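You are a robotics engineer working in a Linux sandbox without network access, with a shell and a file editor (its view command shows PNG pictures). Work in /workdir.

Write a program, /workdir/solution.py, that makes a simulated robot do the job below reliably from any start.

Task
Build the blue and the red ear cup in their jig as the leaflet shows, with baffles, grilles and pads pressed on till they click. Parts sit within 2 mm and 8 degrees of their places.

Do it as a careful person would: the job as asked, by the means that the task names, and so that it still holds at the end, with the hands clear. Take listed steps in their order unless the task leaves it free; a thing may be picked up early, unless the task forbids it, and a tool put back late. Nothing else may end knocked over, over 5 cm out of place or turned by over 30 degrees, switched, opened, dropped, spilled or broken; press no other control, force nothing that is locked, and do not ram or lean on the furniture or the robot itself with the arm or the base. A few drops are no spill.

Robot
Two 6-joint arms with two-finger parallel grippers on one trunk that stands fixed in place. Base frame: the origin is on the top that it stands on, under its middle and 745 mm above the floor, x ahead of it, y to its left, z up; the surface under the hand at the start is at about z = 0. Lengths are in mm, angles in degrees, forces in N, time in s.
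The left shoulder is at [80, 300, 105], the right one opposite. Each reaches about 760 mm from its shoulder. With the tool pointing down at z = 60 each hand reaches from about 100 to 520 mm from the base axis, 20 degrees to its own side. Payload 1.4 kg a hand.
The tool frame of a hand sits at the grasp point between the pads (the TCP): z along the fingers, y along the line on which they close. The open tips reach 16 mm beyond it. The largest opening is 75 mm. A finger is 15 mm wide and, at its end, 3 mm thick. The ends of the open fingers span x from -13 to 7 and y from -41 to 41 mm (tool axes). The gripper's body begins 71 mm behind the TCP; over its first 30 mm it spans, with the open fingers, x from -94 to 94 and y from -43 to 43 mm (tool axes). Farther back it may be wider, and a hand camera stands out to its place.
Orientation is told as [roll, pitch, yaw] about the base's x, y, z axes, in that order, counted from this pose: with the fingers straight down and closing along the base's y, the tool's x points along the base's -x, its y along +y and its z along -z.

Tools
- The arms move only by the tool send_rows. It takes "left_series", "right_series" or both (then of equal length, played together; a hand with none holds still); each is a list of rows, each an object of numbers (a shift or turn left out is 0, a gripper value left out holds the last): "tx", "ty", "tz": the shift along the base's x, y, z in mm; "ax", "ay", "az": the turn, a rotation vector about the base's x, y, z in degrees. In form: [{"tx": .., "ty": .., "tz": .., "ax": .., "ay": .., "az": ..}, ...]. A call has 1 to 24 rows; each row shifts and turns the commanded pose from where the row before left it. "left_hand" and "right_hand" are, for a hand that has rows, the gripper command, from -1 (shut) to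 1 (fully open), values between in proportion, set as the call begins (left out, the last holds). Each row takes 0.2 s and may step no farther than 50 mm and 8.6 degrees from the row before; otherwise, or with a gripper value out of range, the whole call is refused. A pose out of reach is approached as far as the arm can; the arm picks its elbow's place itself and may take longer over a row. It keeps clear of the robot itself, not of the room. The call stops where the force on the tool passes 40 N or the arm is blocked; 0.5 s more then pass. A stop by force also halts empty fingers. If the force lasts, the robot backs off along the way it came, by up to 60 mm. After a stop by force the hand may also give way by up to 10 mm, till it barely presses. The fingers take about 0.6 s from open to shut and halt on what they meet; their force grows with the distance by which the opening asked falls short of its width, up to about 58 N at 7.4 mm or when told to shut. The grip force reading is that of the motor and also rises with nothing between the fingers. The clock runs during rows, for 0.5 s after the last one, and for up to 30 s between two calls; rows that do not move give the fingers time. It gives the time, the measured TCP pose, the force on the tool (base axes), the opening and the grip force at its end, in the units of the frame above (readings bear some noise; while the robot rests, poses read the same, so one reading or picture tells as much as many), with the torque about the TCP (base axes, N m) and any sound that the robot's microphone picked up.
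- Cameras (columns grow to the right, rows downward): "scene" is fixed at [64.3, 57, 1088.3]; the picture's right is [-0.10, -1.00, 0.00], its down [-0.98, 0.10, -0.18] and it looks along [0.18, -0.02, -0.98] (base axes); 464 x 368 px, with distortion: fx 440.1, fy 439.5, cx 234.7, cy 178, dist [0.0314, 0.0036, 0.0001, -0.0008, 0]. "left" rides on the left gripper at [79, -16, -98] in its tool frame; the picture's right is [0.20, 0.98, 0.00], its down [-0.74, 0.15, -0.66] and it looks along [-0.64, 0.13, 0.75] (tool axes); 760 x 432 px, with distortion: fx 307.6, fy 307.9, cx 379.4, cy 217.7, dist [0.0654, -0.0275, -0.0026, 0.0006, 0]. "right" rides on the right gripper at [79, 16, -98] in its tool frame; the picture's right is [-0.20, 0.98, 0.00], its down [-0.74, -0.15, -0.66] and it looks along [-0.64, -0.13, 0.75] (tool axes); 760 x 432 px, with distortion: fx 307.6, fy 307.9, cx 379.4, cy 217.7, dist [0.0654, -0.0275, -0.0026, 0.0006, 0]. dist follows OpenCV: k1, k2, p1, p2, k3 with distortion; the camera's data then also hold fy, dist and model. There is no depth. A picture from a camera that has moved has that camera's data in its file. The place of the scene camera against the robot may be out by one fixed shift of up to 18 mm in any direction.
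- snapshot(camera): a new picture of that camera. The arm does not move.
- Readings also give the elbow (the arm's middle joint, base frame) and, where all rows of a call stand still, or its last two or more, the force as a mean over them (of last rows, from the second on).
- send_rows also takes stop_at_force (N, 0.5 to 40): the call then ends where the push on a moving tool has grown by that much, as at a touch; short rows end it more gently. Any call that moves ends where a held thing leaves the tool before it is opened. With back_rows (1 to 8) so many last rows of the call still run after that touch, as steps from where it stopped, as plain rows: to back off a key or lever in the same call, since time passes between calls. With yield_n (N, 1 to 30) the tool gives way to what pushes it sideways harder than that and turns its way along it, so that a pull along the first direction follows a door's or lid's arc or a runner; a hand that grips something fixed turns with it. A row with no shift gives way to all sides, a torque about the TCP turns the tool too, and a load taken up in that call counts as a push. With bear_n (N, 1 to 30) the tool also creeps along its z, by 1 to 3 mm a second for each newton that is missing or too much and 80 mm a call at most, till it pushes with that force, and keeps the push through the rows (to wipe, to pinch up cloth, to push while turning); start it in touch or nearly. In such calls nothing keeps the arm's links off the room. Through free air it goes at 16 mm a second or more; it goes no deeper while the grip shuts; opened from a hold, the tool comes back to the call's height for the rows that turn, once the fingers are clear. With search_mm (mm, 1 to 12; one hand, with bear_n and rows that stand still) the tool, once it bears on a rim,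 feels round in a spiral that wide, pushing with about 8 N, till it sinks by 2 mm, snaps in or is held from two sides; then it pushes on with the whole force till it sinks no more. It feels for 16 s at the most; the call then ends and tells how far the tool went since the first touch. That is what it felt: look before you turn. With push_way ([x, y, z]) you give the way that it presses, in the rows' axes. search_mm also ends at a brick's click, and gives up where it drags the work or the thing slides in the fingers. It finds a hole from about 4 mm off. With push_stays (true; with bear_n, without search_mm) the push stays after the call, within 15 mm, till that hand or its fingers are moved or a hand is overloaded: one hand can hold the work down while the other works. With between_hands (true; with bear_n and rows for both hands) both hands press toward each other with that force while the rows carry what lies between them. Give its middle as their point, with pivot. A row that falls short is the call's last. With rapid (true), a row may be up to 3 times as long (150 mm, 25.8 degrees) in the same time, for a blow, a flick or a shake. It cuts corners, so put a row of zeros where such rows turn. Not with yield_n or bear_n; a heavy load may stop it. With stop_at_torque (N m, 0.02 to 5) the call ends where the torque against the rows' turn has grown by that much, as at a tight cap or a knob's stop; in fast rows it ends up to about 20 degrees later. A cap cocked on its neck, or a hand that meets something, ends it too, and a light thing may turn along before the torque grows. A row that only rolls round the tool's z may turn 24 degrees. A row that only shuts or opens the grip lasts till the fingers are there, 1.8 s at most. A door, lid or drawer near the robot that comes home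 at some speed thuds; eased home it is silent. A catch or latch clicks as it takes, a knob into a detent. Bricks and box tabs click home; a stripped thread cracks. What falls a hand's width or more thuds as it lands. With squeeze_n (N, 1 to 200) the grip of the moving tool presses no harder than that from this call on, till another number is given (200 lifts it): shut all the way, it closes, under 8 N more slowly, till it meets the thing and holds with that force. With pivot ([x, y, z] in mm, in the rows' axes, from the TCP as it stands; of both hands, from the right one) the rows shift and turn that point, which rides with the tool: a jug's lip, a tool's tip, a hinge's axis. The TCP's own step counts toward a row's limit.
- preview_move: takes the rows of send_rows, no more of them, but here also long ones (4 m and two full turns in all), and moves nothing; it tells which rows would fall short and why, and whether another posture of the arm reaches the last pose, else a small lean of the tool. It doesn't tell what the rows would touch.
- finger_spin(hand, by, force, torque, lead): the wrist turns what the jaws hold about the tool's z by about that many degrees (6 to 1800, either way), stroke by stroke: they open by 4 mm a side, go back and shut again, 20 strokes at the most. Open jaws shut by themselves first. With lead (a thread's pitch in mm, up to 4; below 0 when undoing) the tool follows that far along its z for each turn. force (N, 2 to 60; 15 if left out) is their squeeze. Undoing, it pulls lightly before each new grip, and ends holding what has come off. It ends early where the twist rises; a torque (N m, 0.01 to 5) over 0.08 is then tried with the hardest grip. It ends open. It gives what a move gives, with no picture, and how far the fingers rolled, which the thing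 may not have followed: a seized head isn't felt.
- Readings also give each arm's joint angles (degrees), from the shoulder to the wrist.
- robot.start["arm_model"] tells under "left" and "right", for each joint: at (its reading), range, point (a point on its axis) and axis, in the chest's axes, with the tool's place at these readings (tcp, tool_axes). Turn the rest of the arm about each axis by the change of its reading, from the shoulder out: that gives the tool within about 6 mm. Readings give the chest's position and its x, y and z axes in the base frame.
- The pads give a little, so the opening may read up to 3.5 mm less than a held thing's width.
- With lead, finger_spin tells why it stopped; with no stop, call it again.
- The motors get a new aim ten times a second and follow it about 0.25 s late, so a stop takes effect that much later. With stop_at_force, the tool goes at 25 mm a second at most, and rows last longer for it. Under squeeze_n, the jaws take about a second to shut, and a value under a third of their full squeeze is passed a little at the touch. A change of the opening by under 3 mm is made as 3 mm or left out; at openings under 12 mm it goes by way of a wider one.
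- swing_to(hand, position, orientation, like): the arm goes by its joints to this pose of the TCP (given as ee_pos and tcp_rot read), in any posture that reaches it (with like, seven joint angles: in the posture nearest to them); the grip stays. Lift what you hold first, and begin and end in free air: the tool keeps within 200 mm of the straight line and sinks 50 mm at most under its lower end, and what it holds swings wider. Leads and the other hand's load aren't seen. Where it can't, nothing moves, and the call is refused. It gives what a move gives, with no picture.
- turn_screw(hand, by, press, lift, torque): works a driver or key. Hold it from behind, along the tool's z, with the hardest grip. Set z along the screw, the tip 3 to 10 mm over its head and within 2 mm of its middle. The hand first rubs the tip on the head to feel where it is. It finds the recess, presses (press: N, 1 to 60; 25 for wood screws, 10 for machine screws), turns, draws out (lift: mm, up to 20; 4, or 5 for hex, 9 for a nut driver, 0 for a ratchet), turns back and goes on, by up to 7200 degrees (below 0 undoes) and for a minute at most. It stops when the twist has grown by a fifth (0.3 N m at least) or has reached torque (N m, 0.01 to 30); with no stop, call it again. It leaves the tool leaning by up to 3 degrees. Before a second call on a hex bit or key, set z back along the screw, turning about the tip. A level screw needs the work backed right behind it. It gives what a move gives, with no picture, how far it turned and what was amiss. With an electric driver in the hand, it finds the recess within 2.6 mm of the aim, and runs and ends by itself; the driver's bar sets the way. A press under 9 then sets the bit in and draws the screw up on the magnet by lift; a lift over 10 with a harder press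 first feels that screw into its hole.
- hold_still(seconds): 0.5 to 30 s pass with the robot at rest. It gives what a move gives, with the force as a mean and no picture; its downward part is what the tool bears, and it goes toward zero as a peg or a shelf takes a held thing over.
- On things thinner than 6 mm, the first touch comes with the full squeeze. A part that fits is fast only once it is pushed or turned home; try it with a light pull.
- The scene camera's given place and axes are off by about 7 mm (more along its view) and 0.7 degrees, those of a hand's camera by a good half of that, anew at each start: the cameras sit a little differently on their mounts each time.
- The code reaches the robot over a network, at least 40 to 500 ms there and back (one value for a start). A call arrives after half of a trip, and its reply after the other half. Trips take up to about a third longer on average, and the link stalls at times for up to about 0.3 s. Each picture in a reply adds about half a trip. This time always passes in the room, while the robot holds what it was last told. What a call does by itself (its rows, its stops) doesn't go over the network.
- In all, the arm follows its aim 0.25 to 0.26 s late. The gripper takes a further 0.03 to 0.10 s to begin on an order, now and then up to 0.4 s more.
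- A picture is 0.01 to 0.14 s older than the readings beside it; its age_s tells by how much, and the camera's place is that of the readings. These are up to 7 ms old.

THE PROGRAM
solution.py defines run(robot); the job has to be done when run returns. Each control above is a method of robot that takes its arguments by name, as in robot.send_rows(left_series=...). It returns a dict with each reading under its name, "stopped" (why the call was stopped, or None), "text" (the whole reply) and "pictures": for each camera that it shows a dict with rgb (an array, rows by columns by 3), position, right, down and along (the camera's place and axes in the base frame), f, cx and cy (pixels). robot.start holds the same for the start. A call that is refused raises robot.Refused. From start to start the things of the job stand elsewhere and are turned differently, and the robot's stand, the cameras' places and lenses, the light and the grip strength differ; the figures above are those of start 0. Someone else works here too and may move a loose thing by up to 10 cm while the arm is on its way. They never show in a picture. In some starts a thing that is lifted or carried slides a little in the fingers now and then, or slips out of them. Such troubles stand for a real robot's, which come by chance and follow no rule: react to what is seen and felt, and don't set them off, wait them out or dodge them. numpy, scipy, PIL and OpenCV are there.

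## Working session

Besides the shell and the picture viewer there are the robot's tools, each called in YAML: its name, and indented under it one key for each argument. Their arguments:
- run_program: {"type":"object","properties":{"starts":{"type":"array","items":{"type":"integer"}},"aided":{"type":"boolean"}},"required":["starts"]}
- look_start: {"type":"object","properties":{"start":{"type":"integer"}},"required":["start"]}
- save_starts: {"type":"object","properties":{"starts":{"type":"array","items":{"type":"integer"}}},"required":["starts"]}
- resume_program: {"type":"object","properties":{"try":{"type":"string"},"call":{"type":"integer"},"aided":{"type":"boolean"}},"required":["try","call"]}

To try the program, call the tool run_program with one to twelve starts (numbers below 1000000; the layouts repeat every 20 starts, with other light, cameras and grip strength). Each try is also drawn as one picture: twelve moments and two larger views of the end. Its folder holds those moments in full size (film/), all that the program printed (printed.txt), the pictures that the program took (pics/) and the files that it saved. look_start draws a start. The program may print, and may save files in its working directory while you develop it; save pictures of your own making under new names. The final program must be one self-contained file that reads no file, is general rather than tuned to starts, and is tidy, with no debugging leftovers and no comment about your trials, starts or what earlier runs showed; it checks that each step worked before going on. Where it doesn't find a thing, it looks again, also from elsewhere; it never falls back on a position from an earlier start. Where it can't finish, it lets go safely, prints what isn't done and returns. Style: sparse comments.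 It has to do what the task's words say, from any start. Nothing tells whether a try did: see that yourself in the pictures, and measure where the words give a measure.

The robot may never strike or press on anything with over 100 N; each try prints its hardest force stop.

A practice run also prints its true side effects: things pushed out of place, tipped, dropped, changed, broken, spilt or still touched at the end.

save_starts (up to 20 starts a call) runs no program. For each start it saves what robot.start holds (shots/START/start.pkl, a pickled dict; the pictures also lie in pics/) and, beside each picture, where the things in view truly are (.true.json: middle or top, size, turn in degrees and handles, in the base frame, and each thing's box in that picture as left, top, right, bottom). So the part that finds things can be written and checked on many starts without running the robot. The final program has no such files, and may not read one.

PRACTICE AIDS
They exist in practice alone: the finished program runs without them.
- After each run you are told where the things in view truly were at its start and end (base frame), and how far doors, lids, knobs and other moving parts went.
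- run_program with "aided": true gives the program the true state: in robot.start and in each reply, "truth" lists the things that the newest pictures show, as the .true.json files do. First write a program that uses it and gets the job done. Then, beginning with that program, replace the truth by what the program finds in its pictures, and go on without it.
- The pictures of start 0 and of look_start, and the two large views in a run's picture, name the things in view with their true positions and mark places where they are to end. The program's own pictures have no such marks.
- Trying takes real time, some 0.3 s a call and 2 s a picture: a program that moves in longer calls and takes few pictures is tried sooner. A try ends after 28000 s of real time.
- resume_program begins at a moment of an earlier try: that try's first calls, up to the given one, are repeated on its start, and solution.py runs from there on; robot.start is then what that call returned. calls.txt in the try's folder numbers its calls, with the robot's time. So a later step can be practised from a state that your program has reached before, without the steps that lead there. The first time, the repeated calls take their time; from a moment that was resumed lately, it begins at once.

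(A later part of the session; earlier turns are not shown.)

```bash
cd /workdir && cat src/h_grasp.py
```

```text
# ---------------------------------------------------------------- choosing grasps

# Width of the gripped wall, height of the fingertips on the part, squeeze, and the lean that suits the cup.
GRIPS = {"shell": (56, 12, 20, 4), "lens": (18, 4.8, 30, 17), "board": (9, 8.0, 30, 4), "baffle": (56, 3.2, 20, 4),
         "driver": (40, 7.0, 30, 4), "grille": (45, 1.5, 30, 4), "pad": (58, 4, 6, 4)}
# Height of each part's underside over the jig's plate, in the order of the leaflet.
SEATS = {"shell": 0.6, "lens": 0.2, "board": 6.3, "baffle": 20.9, "driver": 21.9, "grille": 28.9, "pad": 28.9}
LEANS = (-30, -22, -14, -6, 0, 4, 9, 13, 17, 22, 28, 34, 40)
LET_GO = 6.0
NEST_ROOM = 45.0


class Hold:
    """A way to hold a part: the tool's pose in the part's frame."""

    def __init__(self, kind, azimuth, lean, rise=0.0):
        self.azimuth, self.lean, self.rise = azimuth, lean, rise
        self.width, tips = GRIPS[kind][:2]
        if kind == "board" and azimuth % 180:
            self.width = 13
        R = hand_axes(azimuth, lean)
        if abs(lean) < 50:
            along = 3.5 * np.clip(lean / 25, -1, 1)
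            anchor, height = [along, 0, TIP], tips + rise + (6.3 - abs(along)) * abs(np.sin(np.radians(lean)))
        else:
            anchor, height = [0, 0, TIP - 3.5 + rise], SHAPES[kind].height * 0.64
        self.tool = frame(R, Z * height - R @ anchor)


def way_out(tool):
    """The steepest way up that keeps the fingers in their planes."""
    return unit(Z - tool[2, 1] * tool[:3, 1])


def hand_cost(bench, tool, gap, part):
    """How tight it is for the hand to come down to this pose; infinite where there is no room."""
    ground, tips = bench.ground, apply(tool, finger_skin(gap))
    under = [p for p in bench.parts if p.cup and SEATS[part.kind] >= SEATS["baffle"] and tips[:, 2].min() > JIG_TOP + 22
             and np.linalg.norm((p.middle - apply(tool, TIP * Z))[:2]) < 15]
    if np.min(tips[:, 2] - ground.at(ground.fixed, tips)) < 0.7 or not bench.bulk_clears(apply(tool, HAND_SKIN), [part]):
        return np.inf
    room = bench.room_at(np.vstack([tips + way_out(tool) * up for up in (0, 4, 9, 15)]), [part, *under])
    if room < 1.0:
        return np.inf
    beside = tips[:, None] + ring(3, 0, 4)
    on_step = np.mean(beside[..., 2] < ground.at(ground.fixed, beside))
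    on_post = np.mean(ground.at(ground.unknown, beside) & (beside[..., 2] < POST_TOP + 1))
    return 6 / min(room, 10) - 0.6 + 3 * ramp(on_step, 0, 0.02) + 4 * ramp(on_post, 0, 0.05)


def robot_cost(bench, arm, tool):
    """Infinite unless the robot lets the hand have this pose, and some millimetres about it."""
    if room_from_robot(bench, arm, tool) > 150:
        return 0.0
    angles = bench.reach(arm, tool)[0]
    above = bench.raised(arm, angles, 100)
    about = [angles + [side, 0, 0, 0, 0, 0] + arm.lead[k] * [0, 1, 1, 1, 0, 0] for side, k in ((1, 0), (-1, 1))]
    free = arm.allowed([arm.angles + t * (above - arm.angles) for t in (0.25, 0.5, 0.75, 1)] + [angles] + about)
    trace("clear", arm.side, free)  # DEV
    return 0.0 if free else np.inf


def room_from_robot(bench, arm, tool):
    hand = apply(tool, [[0, 0, 0], [79, 0, -104], [-94, 0, -85]])[:, :2]
    return min(np.linalg.norm(hand - place[:2], axis=1).min() for place in (arm.foot, bench.other(arm).foot, 0 * Z))


def posture_cost(bench, arm, tool):
    """How awkward this pose is for the arm; infinite where it is out of reach."""
    apart = room_from_robot(bench, arm, tool)
    angles, margin = bench.reach(arm, tool) if apart > 70 else (None, 0)
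    if margin < 2.5 or bench.reach(arm, shifted(tool, 22 * Z), angles)[1] < 0.5 or not bench.bulk_clears(arm_skin(arm, angles)):
        return np.inf
    return (6 / margin + 0.6 * (angles[5] / 90) ** 2 + 3 * ramp(angles[2], 135, 165) + 3 * ramp(-angles[2], -50, -25)
            + 3 * ramp(-apart, -150, -70))


def lean_cost(tool):
    lean, roll = np.degrees(np.arcsin(np.clip([-tool[2, 0], tool[2, 1]], -1, 1)))
    if tool[2, 2] > -0.7 or not -35 < lean < 42 or abs(roll) > 32:
        return np.inf
    return ((lean - 3) / 24) ** 2 + (roll / 14) ** 2


def cheapest(options, *stages):
    """The best of these (cost, option) pairs; each stage adds a cost, and is asked only where that may matter."""
    heap = [(cost, i, 0, cost, option) for i, (cost, option) in enumerate(options) if cost < np.inf]
    heapq.heapify(heap)
    while heap:
        _, i, done, cost, option = heapq.heappop(heap)
        if done == len(stages):
            return cost, option
        cost += stages[done](option)
        if cost < np.inf:
            heapq.heappush(heap, (cost - 0.1 * (done + 1), i, done + 1, cost, option))
    return np.inf, None


def headings(arm, place, step=20):
    out = place - arm.foot
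    return [(twist, np.degrees(np.arctan2(out[1], out[0])) + twist) for twist in range(-100, 101, step)]


def way_down(bench, arm, part, hold, poses):
    """The cheapest of these (cost, pose of the part) for putting it down with this hold."""
    return cheapest([(cost + lean_cost(pose @ hold.tool), pose) for cost, pose in poses],
                    lambda pose: hand_cost(bench, pose @ hold.tool, hold.width + LET_GO, part),
                    lambda pose: posture_cost(bench, arm, pose @ hold.tool),
                    lambda pose: robot_cost(bench, arm, pose @ hold.tool))


def seat_poses(arm, part, hold, seat):
    cost = ((hold.lean - GRIPS[part.kind][3]) / 11) ** 2
    if abs(hold.lean) > 41 or np.linalg.norm((seat[:3, 3] - arm.foot)[:2]) > 400 + 5 * hold.lean + 70:
        return []
    if part.kind == "board":
        return [(cost, seat @ frame(turn(Z * yaw))) for yaw in (90, -90)]
    return [(cost + abs(twist) / 400, frame(turn(Z * (heading - hold.azimuth)), seat[:3, 3]))
            for twist, heading in headings(arm, seat[:3, 3])]


def free_spots(bench, part, arms):
    """Places on the bare mat that these arms reach well, with their costs."""
    ground, radius = bench.ground, part.shape.radius
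    places = ground.cells * [1, 1, 0]
    room = distance_transform_edt(~ground.unknown & (ground.fixed == 0)) * CELL
    for other in bench.parts:
        if other is not part:
            room = np.minimum(room, np.linalg.norm((places - other.middle)[..., :2], axis=-1) - other.shape.radius)
    cost = np.where(room > radius + 8, 3 * ramp(radius + 30 - room, 0, 22), np.inf)
    for arm in arms:
        cost += ((np.linalg.norm(places - arm.foot, axis=-1) - 310) / 120) ** 4 + 3 * ramp(-places[..., 0], -150, -90)
    for middle in NEST_Y.values():
        cost[np.linalg.norm((places - apply(bench.jig, middle * Y))[..., :2], axis=-1) < NEST_ROOM + radius + 8] = np.inf
    spots = []
    while len(spots) < 5 and cost.min() < 25:
        index = np.unravel_index(np.argmin(cost), cost.shape)
        spots.append((cost[index], places[index]))
        cost[np.linalg.norm(places - places[index], axis=-1) < 45] = np.inf
    return spots


def lowest_of(pose, part, tool, width):
    """The lowest point of a part and the fingers that hold it, the tool given in its frame."""
    return apply(pose, np.vstack([part.shape.rims[:, :3], apply(tool, finger_skin(width + LET_GO))]))[:, 2].min()


def spot_poses(arm, part, hold, spots, most_tilt):
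    poses = []
    for lean in {np.clip(hold.lean, *ends) for ends in ((-32, 40), (-22, 30))}:
        lying = Part(part.kind, None, frame(hand_axes(0, lean) @ hold.tool[:3, :3].T))
        if lying.tilt < most_tilt:
            lying.pose[:3, 3] = Z - np.r_[lying.middle[:2], lowest_of(lying.pose, part, hold.tool, hold.width)]
            poses += [(cost + abs(twist) / 400 + np.interp(lying.tilt, [0, 20, 45, 110, 160], [0, 1, 6, 12, 30]),
                       frame(turn(Z * heading), spot) @ lying.pose)
                      for cost, spot in spots for twist, heading in headings(arm, spot, 50)]
    return poses


class Move:
    """A plan to carry a part: with which arm and hold, how wide to open, and where to put it."""

    def __init__(self, arm, hold, tool):
        self.arm, self.hold, self.tool = arm, hold, tool
        self.opening = self.goal = None


def holds_of(part):
    if part.kind == "board":
        azimuths = range(0, 360, 90)
    else:
        up = part.pose[2, :3]
        azimuths = np.arange(0, 360, 15) + (np.degrees(np.arctan2(up[1], up[0])) if part.tilt > 5 else 0)
    leans = LEANS + (tuple(range(50, 181, 8)) + tuple(range(-50, -181, -8)) if part.kind == "lens" else ())
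    rises = (0, 1.2) if part.kind in ("baffle", "grille") else (0, 1.5, 3)
    return [Hold(part.kind, azimuth, lean, rise) for lean in leans for azimuth in azimuths for rise in rises]


def plan_move(bench, part, goals):
    """The cost and the plan of the best way to take a part to one of goals(arm, hold)."""
    moves, downs = [], {}
    arms = [arm for arm in bench.arms if np.linalg.norm((part.middle - arm.foot)[:2]) < 660]
    for hold in holds_of(part):
        tool = part.pose @ hold.tool
        for arm in arms:
            failures = sum(other is arm and np.linalg.norm(turn_of(R.T @ tool[:3, :3])) < 25 for other, R in part.failed)
            moves.append((lean_cost(tool) + 0.8 * hold.rise + 3 * failures, Move(arm, hold, tool)))

    def putting(move):
        arm, hold = move.arm, move.hold
        key = (arm, hold.lean, hold.rise, hold.azimuth * (part.kind == "board"))
        if key not in downs:
            downs[key] = way_down(bench, arm, part, hold, goals(arm, hold)) + (hold,)
        cost, goal, first = downs[key]
        if goal is not None:
            move.goal = goal @ first.tool @ inverse(hold.tool)
        return cost

    def room(move):
        cost, spare = cheapest([(0, 14), (0.8, 9), (2.5, 5)], lambda spare: hand_cost(bench, move.tool, move.hold.width + spare, part))
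        move.opening = move.hold.width + (spare or 0)
        return cost

    return cheapest(moves, lambda move: posture_cost(bench, move.arm, move.tool), room, putting,
                    lambda move: robot_cost(bench, move.arm, move.tool))
```

```bash
cd /workdir && cat src/i_handle.py
```

```text
# ---------------------------------------------------------------- taking and putting

# Heights over its seat: at which a part meets the rim that guides it, at which it may be let go, and the most at which it then rests.
MOUTHS = {"shell": (4.0, 1.8, 1.0), "lens": (2.9, 1.5, 1.0), "board": (4.9, 2.4, 1.0), "baffle": (3.9, 2.7, 2.4),
          "driver": (7.0, 5.3, 1.0), "grille": (4.7, 3.4, 2.4), "pad": (7.5, 4.8, 2.4)}
# To feel that rim: how far aside the part is set on it, and the radius of the edge that touches.
FEELERS = {"lens": (4.0, 4.8), "board": (5.5, 1.5), "driver": (4.0, 10.0)}
# Where to try, in steps along and across the view, till a part drops in.
TRIES = [(0, 0), (0, 0), (-1, 0), (1, 0), (0, 0), (0, 1), (0, -1), (-2, 0), (2, 0), (0, 0), (-1, 1), (1, -1), (1, 1), (-1, -1)]
HOVER = 2.2
# Ways in which a part may have moved in the fingers: degrees about the grip, and millimetres toward the tips.
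SLIPS = [(0, 0), (0, 4), (-12, 0), (12, 0), (-25, 0), (25, 0), (0, 8)]
# The opening of the fingers for pressing on a part.
PRESS_GAPS = {"shell": 50.5, "lens": 9, "board": 3, "baffle": 36, "driver": 26, "grille": 26, "pad": 41}
CLICKING = ("baffle", "grille", "pad")


def lose(bench, part):
    """Forgets a part that is not where it was believed to be; gives the trouble to raise."""
    if part in bench.parts:
        bench.parts.remove(part)
        bench.lost.append(part.middle)
    return Trouble("a %s is not where it was" % part.kind)


def beside(bench, part):
    return [p for p in bench.parts if p is not part and np.linalg.norm((p.middle - part.middle)[:2]) < 85]


def sight(bench, picture, part, reaches, leeway, least=0.35):
    """Fits a part afresh to one picture; False if it is not seen there."""
    before = part.pose
    part.fit([picture], reaches, leeway, beside(bench, part), slack=0.01)
    trace("sight", part, picture, step_between(before, part.pose))  # DEV
    if part.agreement < least:
        part.pose = before
    return part.agreement >= least


def gripping(arm):
    return arm.held is not None and abs(arm.gap - arm.width + 1.5) < 4.5


def sight_held(bench, arm, picture, afresh=True):
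    """Measures how the part sits in the fingers, afresh or only if it has slid; True if it has."""
    part = arm.held
    believed = part.pose = picture.tool @ arm.in_hand
    if not gripping(arm):
        raise lose(bench, part)
    middle = part.middle
    sight(bench, picture, part, (2, 1, 0.7), [1, 1, 0.8, 0.7, 0.7, 2], 0.25)
    fits = [(max(part.agreement, 0.3) + 0.13, part.pose)]
    for swing, slide in SLIPS if part.agreement < 0.5 else SLIPS[:1]:
        part.pose = picture.tool @ frame(turn(Y * swing), (TIP + slide) * Z) @ shifted(arm.in_hand, -TIP * Z)
        sight(bench, picture, part, (5, 3, 2, 1, 0.7), [3, 3, 3, 6, 6, 6], 0)
        fits.append((part.agreement - abs(swing) / 400 - slide / 80, part.pose))
    part.pose = max(fits, key=lambda f: f[0])[1]
    slid = (np.linalg.norm(np.cross(part.middle - middle, unit(middle - picture.pose[:3, 3]))) > 0.6
            or np.linalg.norm(step_between(believed, part.pose)[3:]) > 2.5)
    trace("slid" if slid else "held", step_between(arm.in_hand, inverse(picture.tool) @ part.pose).round(1), np.round([f[0] for f in fits], 2))  # DEV
    if afresh or slid:
        arm.in_hand = inverse(picture.tool) @ part.pose
    part.pose = picture.tool @ arm.in_hand
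    return slid


def in_cup(bench, colour, kind):
    return next((p for p in bench.parts if p.cup == colour and p.kind == kind), None)


def seat_of(bench, colour, kind):
    return bench.jig @ frame(p=(0, NEST_Y[colour], SEATS[kind]))


def look_at_cup(bench, arm, colour, afresh=True):
    """A picture, with the arm's pose made to agree with the jig and the cup in it."""
    picture, shell = arm.look(), in_cup(bench, colour, "shell")

    def agree(change):
        arm.local = change @ arm.local
        picture.update()
        if arm.held:
            arm.held.pose = picture.tool @ arm.in_hand

    agree(np.eye(4))
    if afresh or not shell:
        near = [p for p in bench.parts if np.linalg.norm(p.middle - bench.jig[:3, 3]) < 150]
        seen, _, count, share = fit_jig(picture, bench.jig, (13, 9, 6, 4, 2, 2), [4, 4, 3, 0.7, 0.7, 0.7],
                                        lambda points: np.any([p.hides(picture, points) for p in near], 0))
        trace("anchor", count, round(share, 2), step_between(bench.jig, seen).round(2))  # DEV
        if count >= 40 and share > 0.4:
            agree(bench.jig @ inverse(seen))
    if shell:
        seat = shell.pose
        if sight(bench, picture, shell, (2, 1, 0.7), ([0.8, 0.8, 0.6] if afresh else [0.3, 0.3, 0.15]) + [0.05] * 3, 0.3):
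            agree(frame(p=(seat - shell.pose)[:3, 3]))
        shell.pose = seat
    return picture


def come_down(arm, target, across=0.8):
    """Lowers the hand to a pose without going beyond it."""
    arm.move(shifted(target, 3 * Z), pace=8, rest=1, care=1)
    arm.settle(target, across=across, along=0.5)


def as_gripped(part, in_hand):
    """How a part comes to lie between the pads as they shut on it."""
    middle = frame(p=Z * (GRIPS[part.kind][1] + 2))
    held = in_hand @ middle
    R = held[:3, :3]
    if part.kind == "board":
        wall = R[:, np.argmax(np.abs(R[1, :2]))]
        R = turn_onto(wall, Y * np.sign(wall[1])) @ R
    else:
        R = turn_onto(R[:, 2], R[:, 2] * [1, 0, 1]) @ R
    return frame(R, held[:3, 3] * [1, 0, 1]) @ inverse(middle)


def take(bench, part, move):
    arm, hold = move.arm, move.hold
    bench.park(bench.other(arm))
    tool = part.pose @ hold.tool
    part.failed.append((arm, tool[:3, :3]))
    if not any(bench.go(arm, shifted(tool, way_out(tool) * up), move.opening) for up in (42, 32, 22)):
        raise Trouble("there is no clear way to a " + part.kind)
    picture = arm.look()
    if not sight(bench, picture, part, (4, 3, 2, 1), [5, 5, 1.5, 3, 3, 8], 0.35 if part.sought or part.kind == "grille" else 0.55):
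        raise lose(bench, part)
    for other in beside(bench, part):
        if not other.cup:
            sight(bench, picture, other, (3, 2, 1), [4, 4, 1.5, 2, 2, 5], 0.5)
    tool = part.pose @ hold.tool
    arm.move(shifted(tool, way_out(tool) * (part.shape.height - GRIPS[part.kind][1] + 6)), pace=10, rest=2, care=1)
    if not sight(bench, arm.look(), part, (2, 1, 0.7), [2, 2, 1, 2, 2, 3]):
        raise lose(bench, part)
    come_down(arm, part.pose @ hold.tool)
    trace("miss", step_between(part.pose @ hold.tool @ frame(p=TIP * Z), arm.pose @ frame(p=TIP * Z)).round(1))  # DEV
    arm.held, arm.width = part, hold.width
    arm.in_hand = as_gripped(part, inverse(arm.pose) @ part.pose)
    arm.fingers(0, squeeze_n=GRIPS[part.kind][2], rest=7)
    trace("gripped", part.kind, hold.width, arm.gap)  # DEV
    if not gripping(arm):
        raise lose(bench, part)
    arm.move(shifted(arm.pose, 22 * Z), pace=8, rest=2)
    sight_held(bench, arm, arm.look())
    part.failed, part.checked = [], False


def let_go(arm, up):
    part = arm.held
    part.pose = arm.pose @ arm.in_hand
    arm.fingers(arm.width + LET_GO, rest=4)
    arm.held = None
    arm.move(shifted(arm.pose, up * Z), pace=6, rest=2)


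def carry(bench, arm, goal, heights=(28, 18)):
    """Takes the held part to over a pose; False if there is no clear way."""
    return any(bench.go(arm, shifted(goal, up * Z) @ inverse(arm.in_hand)) for up in heights)


def set_down(bench, arm, goal):
    """Sets the held part down on the mat."""
    part = arm.held
    sight_held(bench, arm, arm.look())
    tool = inverse(arm.in_hand)
    come_down(arm, shifted(goal, (2 - lowest_of(goal, part, tool, arm.width)) * Z) @ tool, 2.0)
    arm.sink(4)
    let_go(arm, 35)
    if not sight(bench, arm.look(), part, (4, 3, 2, 1), [3, 3, 2, 8, 8, 8], 0.55):
        raise lose(bench, part)


def off_seat(bench, picture, part, colour):
    """How far the part is from its seat, across the line of sight: sideways and upward."""
    miss = part.pose[:3, 3] - seat_of(bench, colour, part.kind)[:3, 3] + (part.pose[:3, 2] - Z) * part.shape.height
    ray = unit(part.middle - picture.pose[:3, 3])
    sideways = unit(np.cross(ray, Z))
    upward = np.cross(sideways, ray)
    return np.array([miss @ sideways, miss @ upward / upward[2]])


def rests_well(bench, picture, part, colour, highest):
    sideways, upward = off_seat(bench, picture, part, colour)
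    askew = angle_between(np.abs(part.pose[:3, 0] @ bench.jig[:3, :3]) * [1, 1, 0], Y) if part.kind == "board" else 0
    trace("rests", part.kind, (part.pose - seat_of(bench, colour, part.kind))[:3, 3].round(2), round(part.tilt, 1), round(sideways, 2), round(upward, 2), round(askew, 1))  # DEV
    return abs(sideways) < 1.6 and -2.5 < upward < highest + 0.6 and part.tilt < 3 + 45 / part.shape.radius and askew < 4


class Insertion:
    """Sets the held part, turned as R, into its place in the cup."""

    def __init__(self, bench, arm, colour, R):
        self.bench, self.arm, self.colour, self.part = bench, arm, colour, arm.held
        self.seat = frame(R, seat_of(bench, colour, self.part.kind)[:3, 3])
        self.mouth, self.engaged, _ = MOUTHS[self.part.kind]
        self.clear = max(self.mouth, SHAPES["shell"].height - SEATS[self.part.kind] if self.part.kind != "shell" else 0)
        self.ray, self.felt = None, False

    def tool(self, shift):
        return shifted(self.seat, shift) @ inverse(self.arm.in_hand)

    @property
    def height(self):
        return (self.arm.pose @ self.arm.in_hand - self.seat)[2, 3]

    def look(self, afresh=False):
        picture = look_at_cup(self.bench, self.arm, self.colour, afresh)
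        if sight_held(self.bench, self.arm, picture, afresh):
            self.felt = False
        self.ray = unit(self.part.middle - picture.pose[:3, 3])
        return picture

    def hover(self, shift, across):
        target = self.tool(shift)
        if np.linalg.norm((target - self.arm.pose)[:3, 3]) > 3.5:
            self.arm.move(target, pace=5, rest=1, care=1)
        self.arm.settle(target, self.arm.in_hand[:3, 3], across, 1.0, 1.2)

    def lift(self):
        self.arm.move(shifted(self.arm.pose, (self.mouth + HOVER - self.height) * Z), pace=3, rest=2)

    def approach(self):
        bench, arm = self.bench, self.arm
        if not carry(bench, arm, self.seat, (self.clear + 22, self.clear + 14)):
            raise Trouble("there is no clear way to the %s cup" % self.colour)
        self.look(True)
        if hand_cost(bench, self.tool(0 * Z), arm.width + LET_GO - 2, self.part) + lean_cost(self.tool(0 * Z)) == np.inf:
            raise Trouble("a %s sits badly in the fingers" % self.part.kind)
        self.hover((self.clear + 5) * Z, 1.0)
        self.look(True)

    def feel(self):
        """Rests the part on the rim, whose height tells how far from the camera it is."""
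        arm, (aside, radius) = self.arm, FEELERS[self.part.kind]
        side = min((way * unit(np.cross(self.ray, Z)) for way in (1, -1)),
                   key=lambda side: hand_cost(self.bench, self.tool(aside * side + self.mouth * Z), arm.width, self.part))
        self.hover(aside * side + (self.mouth + HOVER + 1) * Z, 0.8)
        arm.sink(HOVER + 1)
        self.look()
        edge = ring(radius) @ self.part.pose[:3, :3].T
        above = self.height + edge[edge @ side > 0, 2].min() - self.mouth
        trace("felt", round(above, 2), round(self.part.tilt, 1), (self.part.pose - self.seat)[:3, 3].round(1), self.ray.round(2))  # DEV
        if abs(above) < 3.5 and (self.part.pose - self.seat)[:3, 3] @ side > 0.6 * aside:
            arm.in_hand = shifted(arm.in_hand, -above / self.ray[2] * self.ray @ arm.pose[:3, :3])
            self.felt = True
        self.lift()

    def line_up(self, offset):
        for _ in range(4):
            way = self.arm.drift(self.seat[:3, 3] + self.mouth * Z)
            self.hover(offset + self.mouth * Z - HOVER * way, 0.3)
            self.look()
            miss = (self.part.pose - self.seat)[:3, 3] + way * (self.height - self.mouth) - self.mouth * Z - offset
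            trace("aim", offset.round(1), miss.round(2), round(self.height, 2), round(self.part.tilt, 1))  # DEV
            if np.linalg.norm(miss) < 0.45 and self.part.tilt < 2.5:
                break

    def run(self):
        """Lets go of the part once it has dropped past the rim."""
        self.approach()
        for count, (along, across) in enumerate(TRIES):
            if self.part.kind in FEELERS and (not self.felt or count % 5 == 4):
                self.feel()
            ahead = unit(self.ray * [1, 1, 0])
            self.line_up(0.6 * (along * ahead + across * np.cross(Z, ahead)))
            self.arm.sink(self.height)
            self.look()
            trace("sunk", self.part.kind, count, (self.part.pose - self.seat)[:3, 3].round(2), round(self.part.tilt, 1))  # DEV
            if self.height < self.engaged and np.linalg.norm((self.part.pose - self.seat)[:2, 3]) < 3:
                return let_go(self.arm, self.clear + 16)
            self.lift()
        raise Trouble("a %s does not go into the %s cup" % (self.part.kind, self.colour))


def hand_over(bench, arm, colour, height, turned=0.0):
    """Takes the empty hand over a cup, its fingers down, turned about so far from how it is now; False if it can't."""
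    place = seat_of(bench, colour, "shell")[:3, 3] + height * Z
    now = np.degrees(np.arctan2(-arm.pose[0, 1], arm.pose[1, 1]))
    options = [(abs(abs((heading - now + 180) % 360 - 180) - turned) / 20, frame(hand_axes(heading, 4), place))
               for _, heading in headings(arm, place)]
    tool = cheapest(options, lambda tool: posture_cost(bench, arm, tool), lambda tool: robot_cost(bench, arm, tool))[1]
    return tool is not None and bench.go(arm, tool)


def seated(bench, arm, part, colour, highest, votes):
    """Whether a part rests on its seat, or no more than so much over it, by the votes of what was felt and up to three views."""
    seat, made_out = seat_of(bench, colour, part.kind)[:3, 3], part.clicked
    for view in range(3):
        if view and not hand_over(bench, arm, colour, 70, 45):
            continue
        picture = look_at_cup(bench, arm, colour)
        believed, level = part.pose, frame(turn_onto(part.pose[:3, 2], Z) @ part.pose[:3, :3], seat)
        fits = []
        for favour, pose, reaches, leeway in ((0.1, level, (1.5, 1, 0.7), [0.6, 0.6, 1, 0.7, 0.7, 4]),
                                              (0, shifted(level, 2 * Z), (4, 2, 1, 0.7), [2, 2, 2, 6, 6, 6]),
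                                              (0, believed, (4, 2, 1, 0.7), [2, 2, 2, 6, 6, 6])):
            part.pose = pose
            sight(bench, picture, part, reaches, leeway, 0)
            fits.append((part.agreement + favour, part.pose))
        agreement, part.pose = max(fits, key=lambda f: f[0])
        if agreement > 0.45:
            made_out = True
            votes += 1 if rests_well(bench, picture, part, colour, highest) else -1
        else:
            part.pose = believed
        if abs(votes) > 1:
            break
    if not made_out:
        raise lose(bench, part)
    return votes > 0


def press(bench, arm, part, colour, forces):
    """Presses on a part in the cup with growing force, till it clicks."""
    seat = seat_of(bench, colour, part.kind)
    R = hand_axes(np.degrees(np.arctan2(-arm.pose[0, 1], arm.pose[1, 1])), 0)
    tool = frame(R, np.r_[seat[:2, 3], part.pose[2, 3] + part.shape.height] - TIP * R[:, 2])
    arm.move(shifted(tool, max((arm.pose - tool)[2, 3], 8) * Z), pace=8, gap=PRESS_GAPS[part.kind], rest=2)
    before = arm.snaps
    come_down(arm, shifted(tool, 1.5 * Z))
    arm.sink(2)
    for force in forces:
        if arm.snaps > before or arm.force[2] > 36:
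            break
        arm.bear(force)
        trace("press", force, step_between(tool @ frame(p=TIP * Z), arm.pose @ frame(p=TIP * Z)).round(1), arm.force)  # DEV
    part.clicked |= arm.snaps > before and part.kind in CLICKING
    arm.bear(0, rows=3)
    arm.move(shifted(tool, 25 * Z), pace=8, rest=2)


def near_seat(bench, part, colour):
    miss = (part.pose - seat_of(bench, colour, part.kind))[:3, 3]
    return np.hypot(*miss[:2]) < 3 and abs(miss[2]) < 6 and part.tilt < 15


def send_home(bench, arm, part, colour, dropped_in):
    """Sees to it that a part that lies in the cup is home, and notes it."""
    part.checked = True
    home = seated(bench, arm, part, colour, MOUTHS[part.kind][2], int(dropped_in))
    if not home and near_seat(bench, part, colour):
        press(bench, arm, part, colour, (2,))
        home = seated(bench, arm, part, colour, MOUTHS[part.kind][2], 0)
    if home and part.kind in CLICKING:
        for attempt in range(2):
            if not part.clicked and (not attempt or hand_over(bench, arm, colour, 70, 60)):
                if attempt:
                    look_at_cup(bench, arm, colour)
                press(bench, arm, part, colour, (5, 10, 15, 20, 25, 30, 35, 40))
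        home = part.clicked and seated(bench, arm, part, colour, 1.0, 2)
    if not home:
        raise Trouble("a %s does not sit well in the %s cup" % (part.kind, colour))
    part.cup, part.pose = colour, frame(turn_onto(part.pose[:3, 2], Z) @ part.pose[:3, :3], seat_of(bench, colour, part.kind)[:3, 3])
    if part.kind == "baffle":
        in_cup(bench, colour, "shell").shape = CLOSED_CUP
        bench.covered += [p for p in bench.parts if p.cup == colour and p.kind != "shell"]
        bench.parts = [p for p in bench.parts if p not in bench.covered]
```

```bash
cd /workdir && cat src/j_main.py
```

```text
# ---------------------------------------------------------------- the job

def needed(bench):
    """The (kind, colour) pairs of the parts that are not known yet."""
    wanted = [(kind, colour if kind in ("shell", "baffle") else None) for kind in SEATS for colour in NEST_Y]
    for part in bench.parts + bench.covered:
        wanted.remove((part.kind, part.colour))
    return wanted


def take_stock(bench, pictures, middle=None):
    """Looks for the unknown parts in these pictures, about a place or on the whole top."""
    half = np.array([150, 150]) if middle is not None else np.array([335, TABLE_HALF])
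    middle = middle[:2] if middle is not None else np.array([385, bench.jig[1, 3]])
    found = find_parts(needed(bench), pictures, bench.ground, bench.parts, middle - half, middle + half)
    for part in found:
        bench.ground.account_for(part)
        part.sought = pictures is not bench.pictures
        trace("found", part.kind, part.colour, part.middle.round(1), round(part.tilt), round(part.agreement, 2))  # DEV
    bench.parts += found


def look_about(bench, arm, place):
    """Pictures of a place from several sides."""
    out = place - arm.foot
    distance, bearing = np.hypot(*out[:2]), np.degrees(np.arctan2(out[1], out[0])) * arm.sign
    lean = float(np.clip((distance - 330) / 9, 0, 25))
    taken = []
    for twist, height in ((0, 150), (60, 130), (-60, 130)):
        if bench.visit(arm, np.clip(distance, 200, 400), bearing, height, twist * (1 - lean / 40), lean, gap=0):
            taken.append(arm.look())
    return taken


def look_again(bench):
    pictures = []
    for arm in bench.arms:
        bench.park(bench.other(arm))
        pictures += look_round(bench, arm)
    take_stock(bench, pictures)


def search(bench, kind, colour):
    """Looks for a missing part: where it was last seen, then all over the top."""
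    def missing():
        return not loose(bench, kind, colour)

    while bench.lost and missing():
        place = bench.lost.pop()
        arm = min(bench.arms, key=lambda a: np.linalg.norm(place - a.foot))
        bench.park(bench.other(arm))
        take_stock(bench, look_about(bench, arm, place), place)
    if missing():
        look_again(bench)
    if missing():
        raise Trouble("no %s was found for the %s cup" % (kind, colour))


def loose(bench, kind, colour):
    """The loose parts that would do: first one that lies in the cup, then those on its side."""
    return sorted((p for p in bench.parts if p.kind == kind and p.colour in (None, colour) and not p.cup),
                  key=lambda p: (not near_seat(bench, p, colour), -p.middle[1] * NEST_Y[colour]))


def nearest_arm(bench, place):
    return min(bench.arms, key=lambda arm: np.linalg.norm(place - arm.foot))


def plan_aside(bench, part, taker=None):
    """The best move of a part to a free place from which the taker can get it."""
    spots = {arm: free_spots(bench, part, [arm, taker or arm]) for arm in bench.arms}
    return plan_move(bench, part, lambda arm, hold: spot_poses(arm, part, hold, spots[arm], max(1, part.tilt - 20)))


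def move_aside(bench, part, move):
    trace("plan aside", part.kind, part.middle.round(), move and (move.arm.side, move.hold.azimuth, move.hold.lean, move.goal[:3, 3].round()))  # DEV
    if move is None:
        raise lose(bench, part)
    take(bench, part, move)
    part.shunts += 1
    if not carry(bench, move.arm, move.goal):
        raise Trouble("there is no clear way to a free place")
    set_down(bench, move.arm, move.goal)


def free_hand(bench, arm):
    """Puts down what the hand still holds: on a free place, or else where it is."""
    part, hold = arm.held, Hold(arm.held.kind, 0, 0)
    hold.tool, hold.width = inverse(arm.in_hand), arm.width
    hold.lean = np.degrees(np.arctan2(-hold.tool[2, 0], -hold.tool[2, 2]))
    poses = spot_poses(arm, part, hold, free_spots(bench, part, [arm]), 181)
    for _ in range(3):
        goal = way_down(bench, arm, part, hold, poses)[1]
        if goal is not None and carry(bench, arm, goal):
            return set_down(bench, arm, goal)
        poses = [(cost, pose) for cost, pose in poses if pose is not goal]
    for _ in range(3):
        if arm.sink(40):
            break
    let_go(arm, 35)


def advance(bench, kind, colour):
    """Makes one move toward having this kind of part in the cup."""
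    if not loose(bench, kind, colour):
        search(bench, kind, colour)
    seat, part = seat_of(bench, colour, kind), loose(bench, kind, colour)[0]
    arm = nearest_arm(bench, seat[:3, 3])
    for other in bench.parts:
        if not other.cup and other is not part and np.linalg.norm((other.middle - seat[:3, 3])[:2]) < NEST_ROOM + other.shape.radius:
            return move_aside(bench, other, plan_aside(bench, other)[1])
    if near_seat(bench, part, colour) and (part.clicked or not part.checked):
        bench.park(bench.other(arm))
        if hand_over(bench, arm, colour, 70):
            return send_home(bench, arm, part, colour, False)
    cost, move = plan_move(bench, part, lambda arm, hold: seat_poses(arm, part, hold, seat))
    trace("plan", kind, colour, part.middle.round(), round(cost, 1), move and (move.arm.side, move.hold.azimuth, move.hold.lean))  # DEV
    if cost > 6:
        cost_aside, aside = plan_aside(bench, part, arm)
        if cost_aside + 4 + 5 * part.shunts < cost:
            return move_aside(bench, part, aside)
    if move is None:
        other = min((p for p in beside(bench, part) if not p.cup), default=part, key=lambda p: np.linalg.norm(p.middle - part.middle))
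        return move_aside(bench, other, None if other is part else plan_aside(bench, other)[1])
    take(bench, part, move)
    snaps = move.arm.snaps
    Insertion(bench, move.arm, colour, move.goal[:3, :3]).run()
    part.clicked = kind in CLICKING and move.arm.snaps > snaps
    send_home(bench, move.arm, part, colour, True)


def clear_hands(bench):
    """Takes the hands up and empties them."""
    for arm in bench.arms:
        if arm.held:
            arm.held.pose = arm.pose @ arm.in_hand
            if not gripping(arm):
                lose(bench, arm.held)
                arm.held = None
                arm.fingers(min(max(arm.gap, arm.width if arm.pose[2, 3] < 45 else 0) + LET_GO, FULL_GAP), rest=4)
        if arm.pose[2, 3] < 70:
            up = 75 - arm.pose[2, 3]
            arm.run(arm.line(shifted(arm.pose, up * Z), pace=8) or arm.sweep(arm.angles, bench.raised(arm, arm.angles, up)), rest=2)
        if arm.held:
            free_hand(bench, arm)


def survey(bench):
    for arm in bench.arms:
        if arm.pose[0, 3] > 330:
            arm.move(shifted(arm.pose, [-130, 0, 35]))
    for arm in bench.arms:
        if not arm.calibrated:
            bench.park(bench.other(arm))
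            get_bearings(bench, arm)
            bench.pictures += look_round(bench, arm)
            arm.calibrated = True
    bench.ground = Ground(bench.jig, bench.pictures)
    take_stock(bench, bench.pictures)
    if needed(bench):
        look_again(bench)


def persist(bench, attempts, step, done):
    """Repeats a step till its aim is reached, clearing the hands after each mishap."""
    troubled = False
    for _ in range(attempts):
        if done():
            break
        try:
            if troubled:
                clear_hands(bench)
            troubled = False
            step()
        except (Trouble, bench.robot.Refused) as trouble:
            print("Trying again:", trouble)
            trace("TROUBLE", trouble)  # DEV
            troubled = True
    return done()


def withdraw(bench):
    clear_hands(bench)
    for arm in bench.arms:
        bench.park(arm)


def run(robot):
    bench = Bench(robot)
    trace("bench", bench)  # DEV
    steps = [(kind, colour) for kind in SEATS for colour in NEST_Y]
    if persist(bench, 3, lambda: survey(bench), lambda: bool(bench.parts)):
        while steps and persist(bench, 14, lambda: advance(bench, *steps[0]),
                                lambda: steps[0] in [(p.kind, p.cup) for p in bench.parts + bench.covered]):
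            steps.pop(0)
    persist(bench, 3, lambda: withdraw(bench), lambda: all(arm.parked is arm.angles and not arm.held for arm in bench.arms))
    print("Not done: " + ", ".join("%s %s" % step[::-1] for step in steps) if steps else "Both cups are built.")
```

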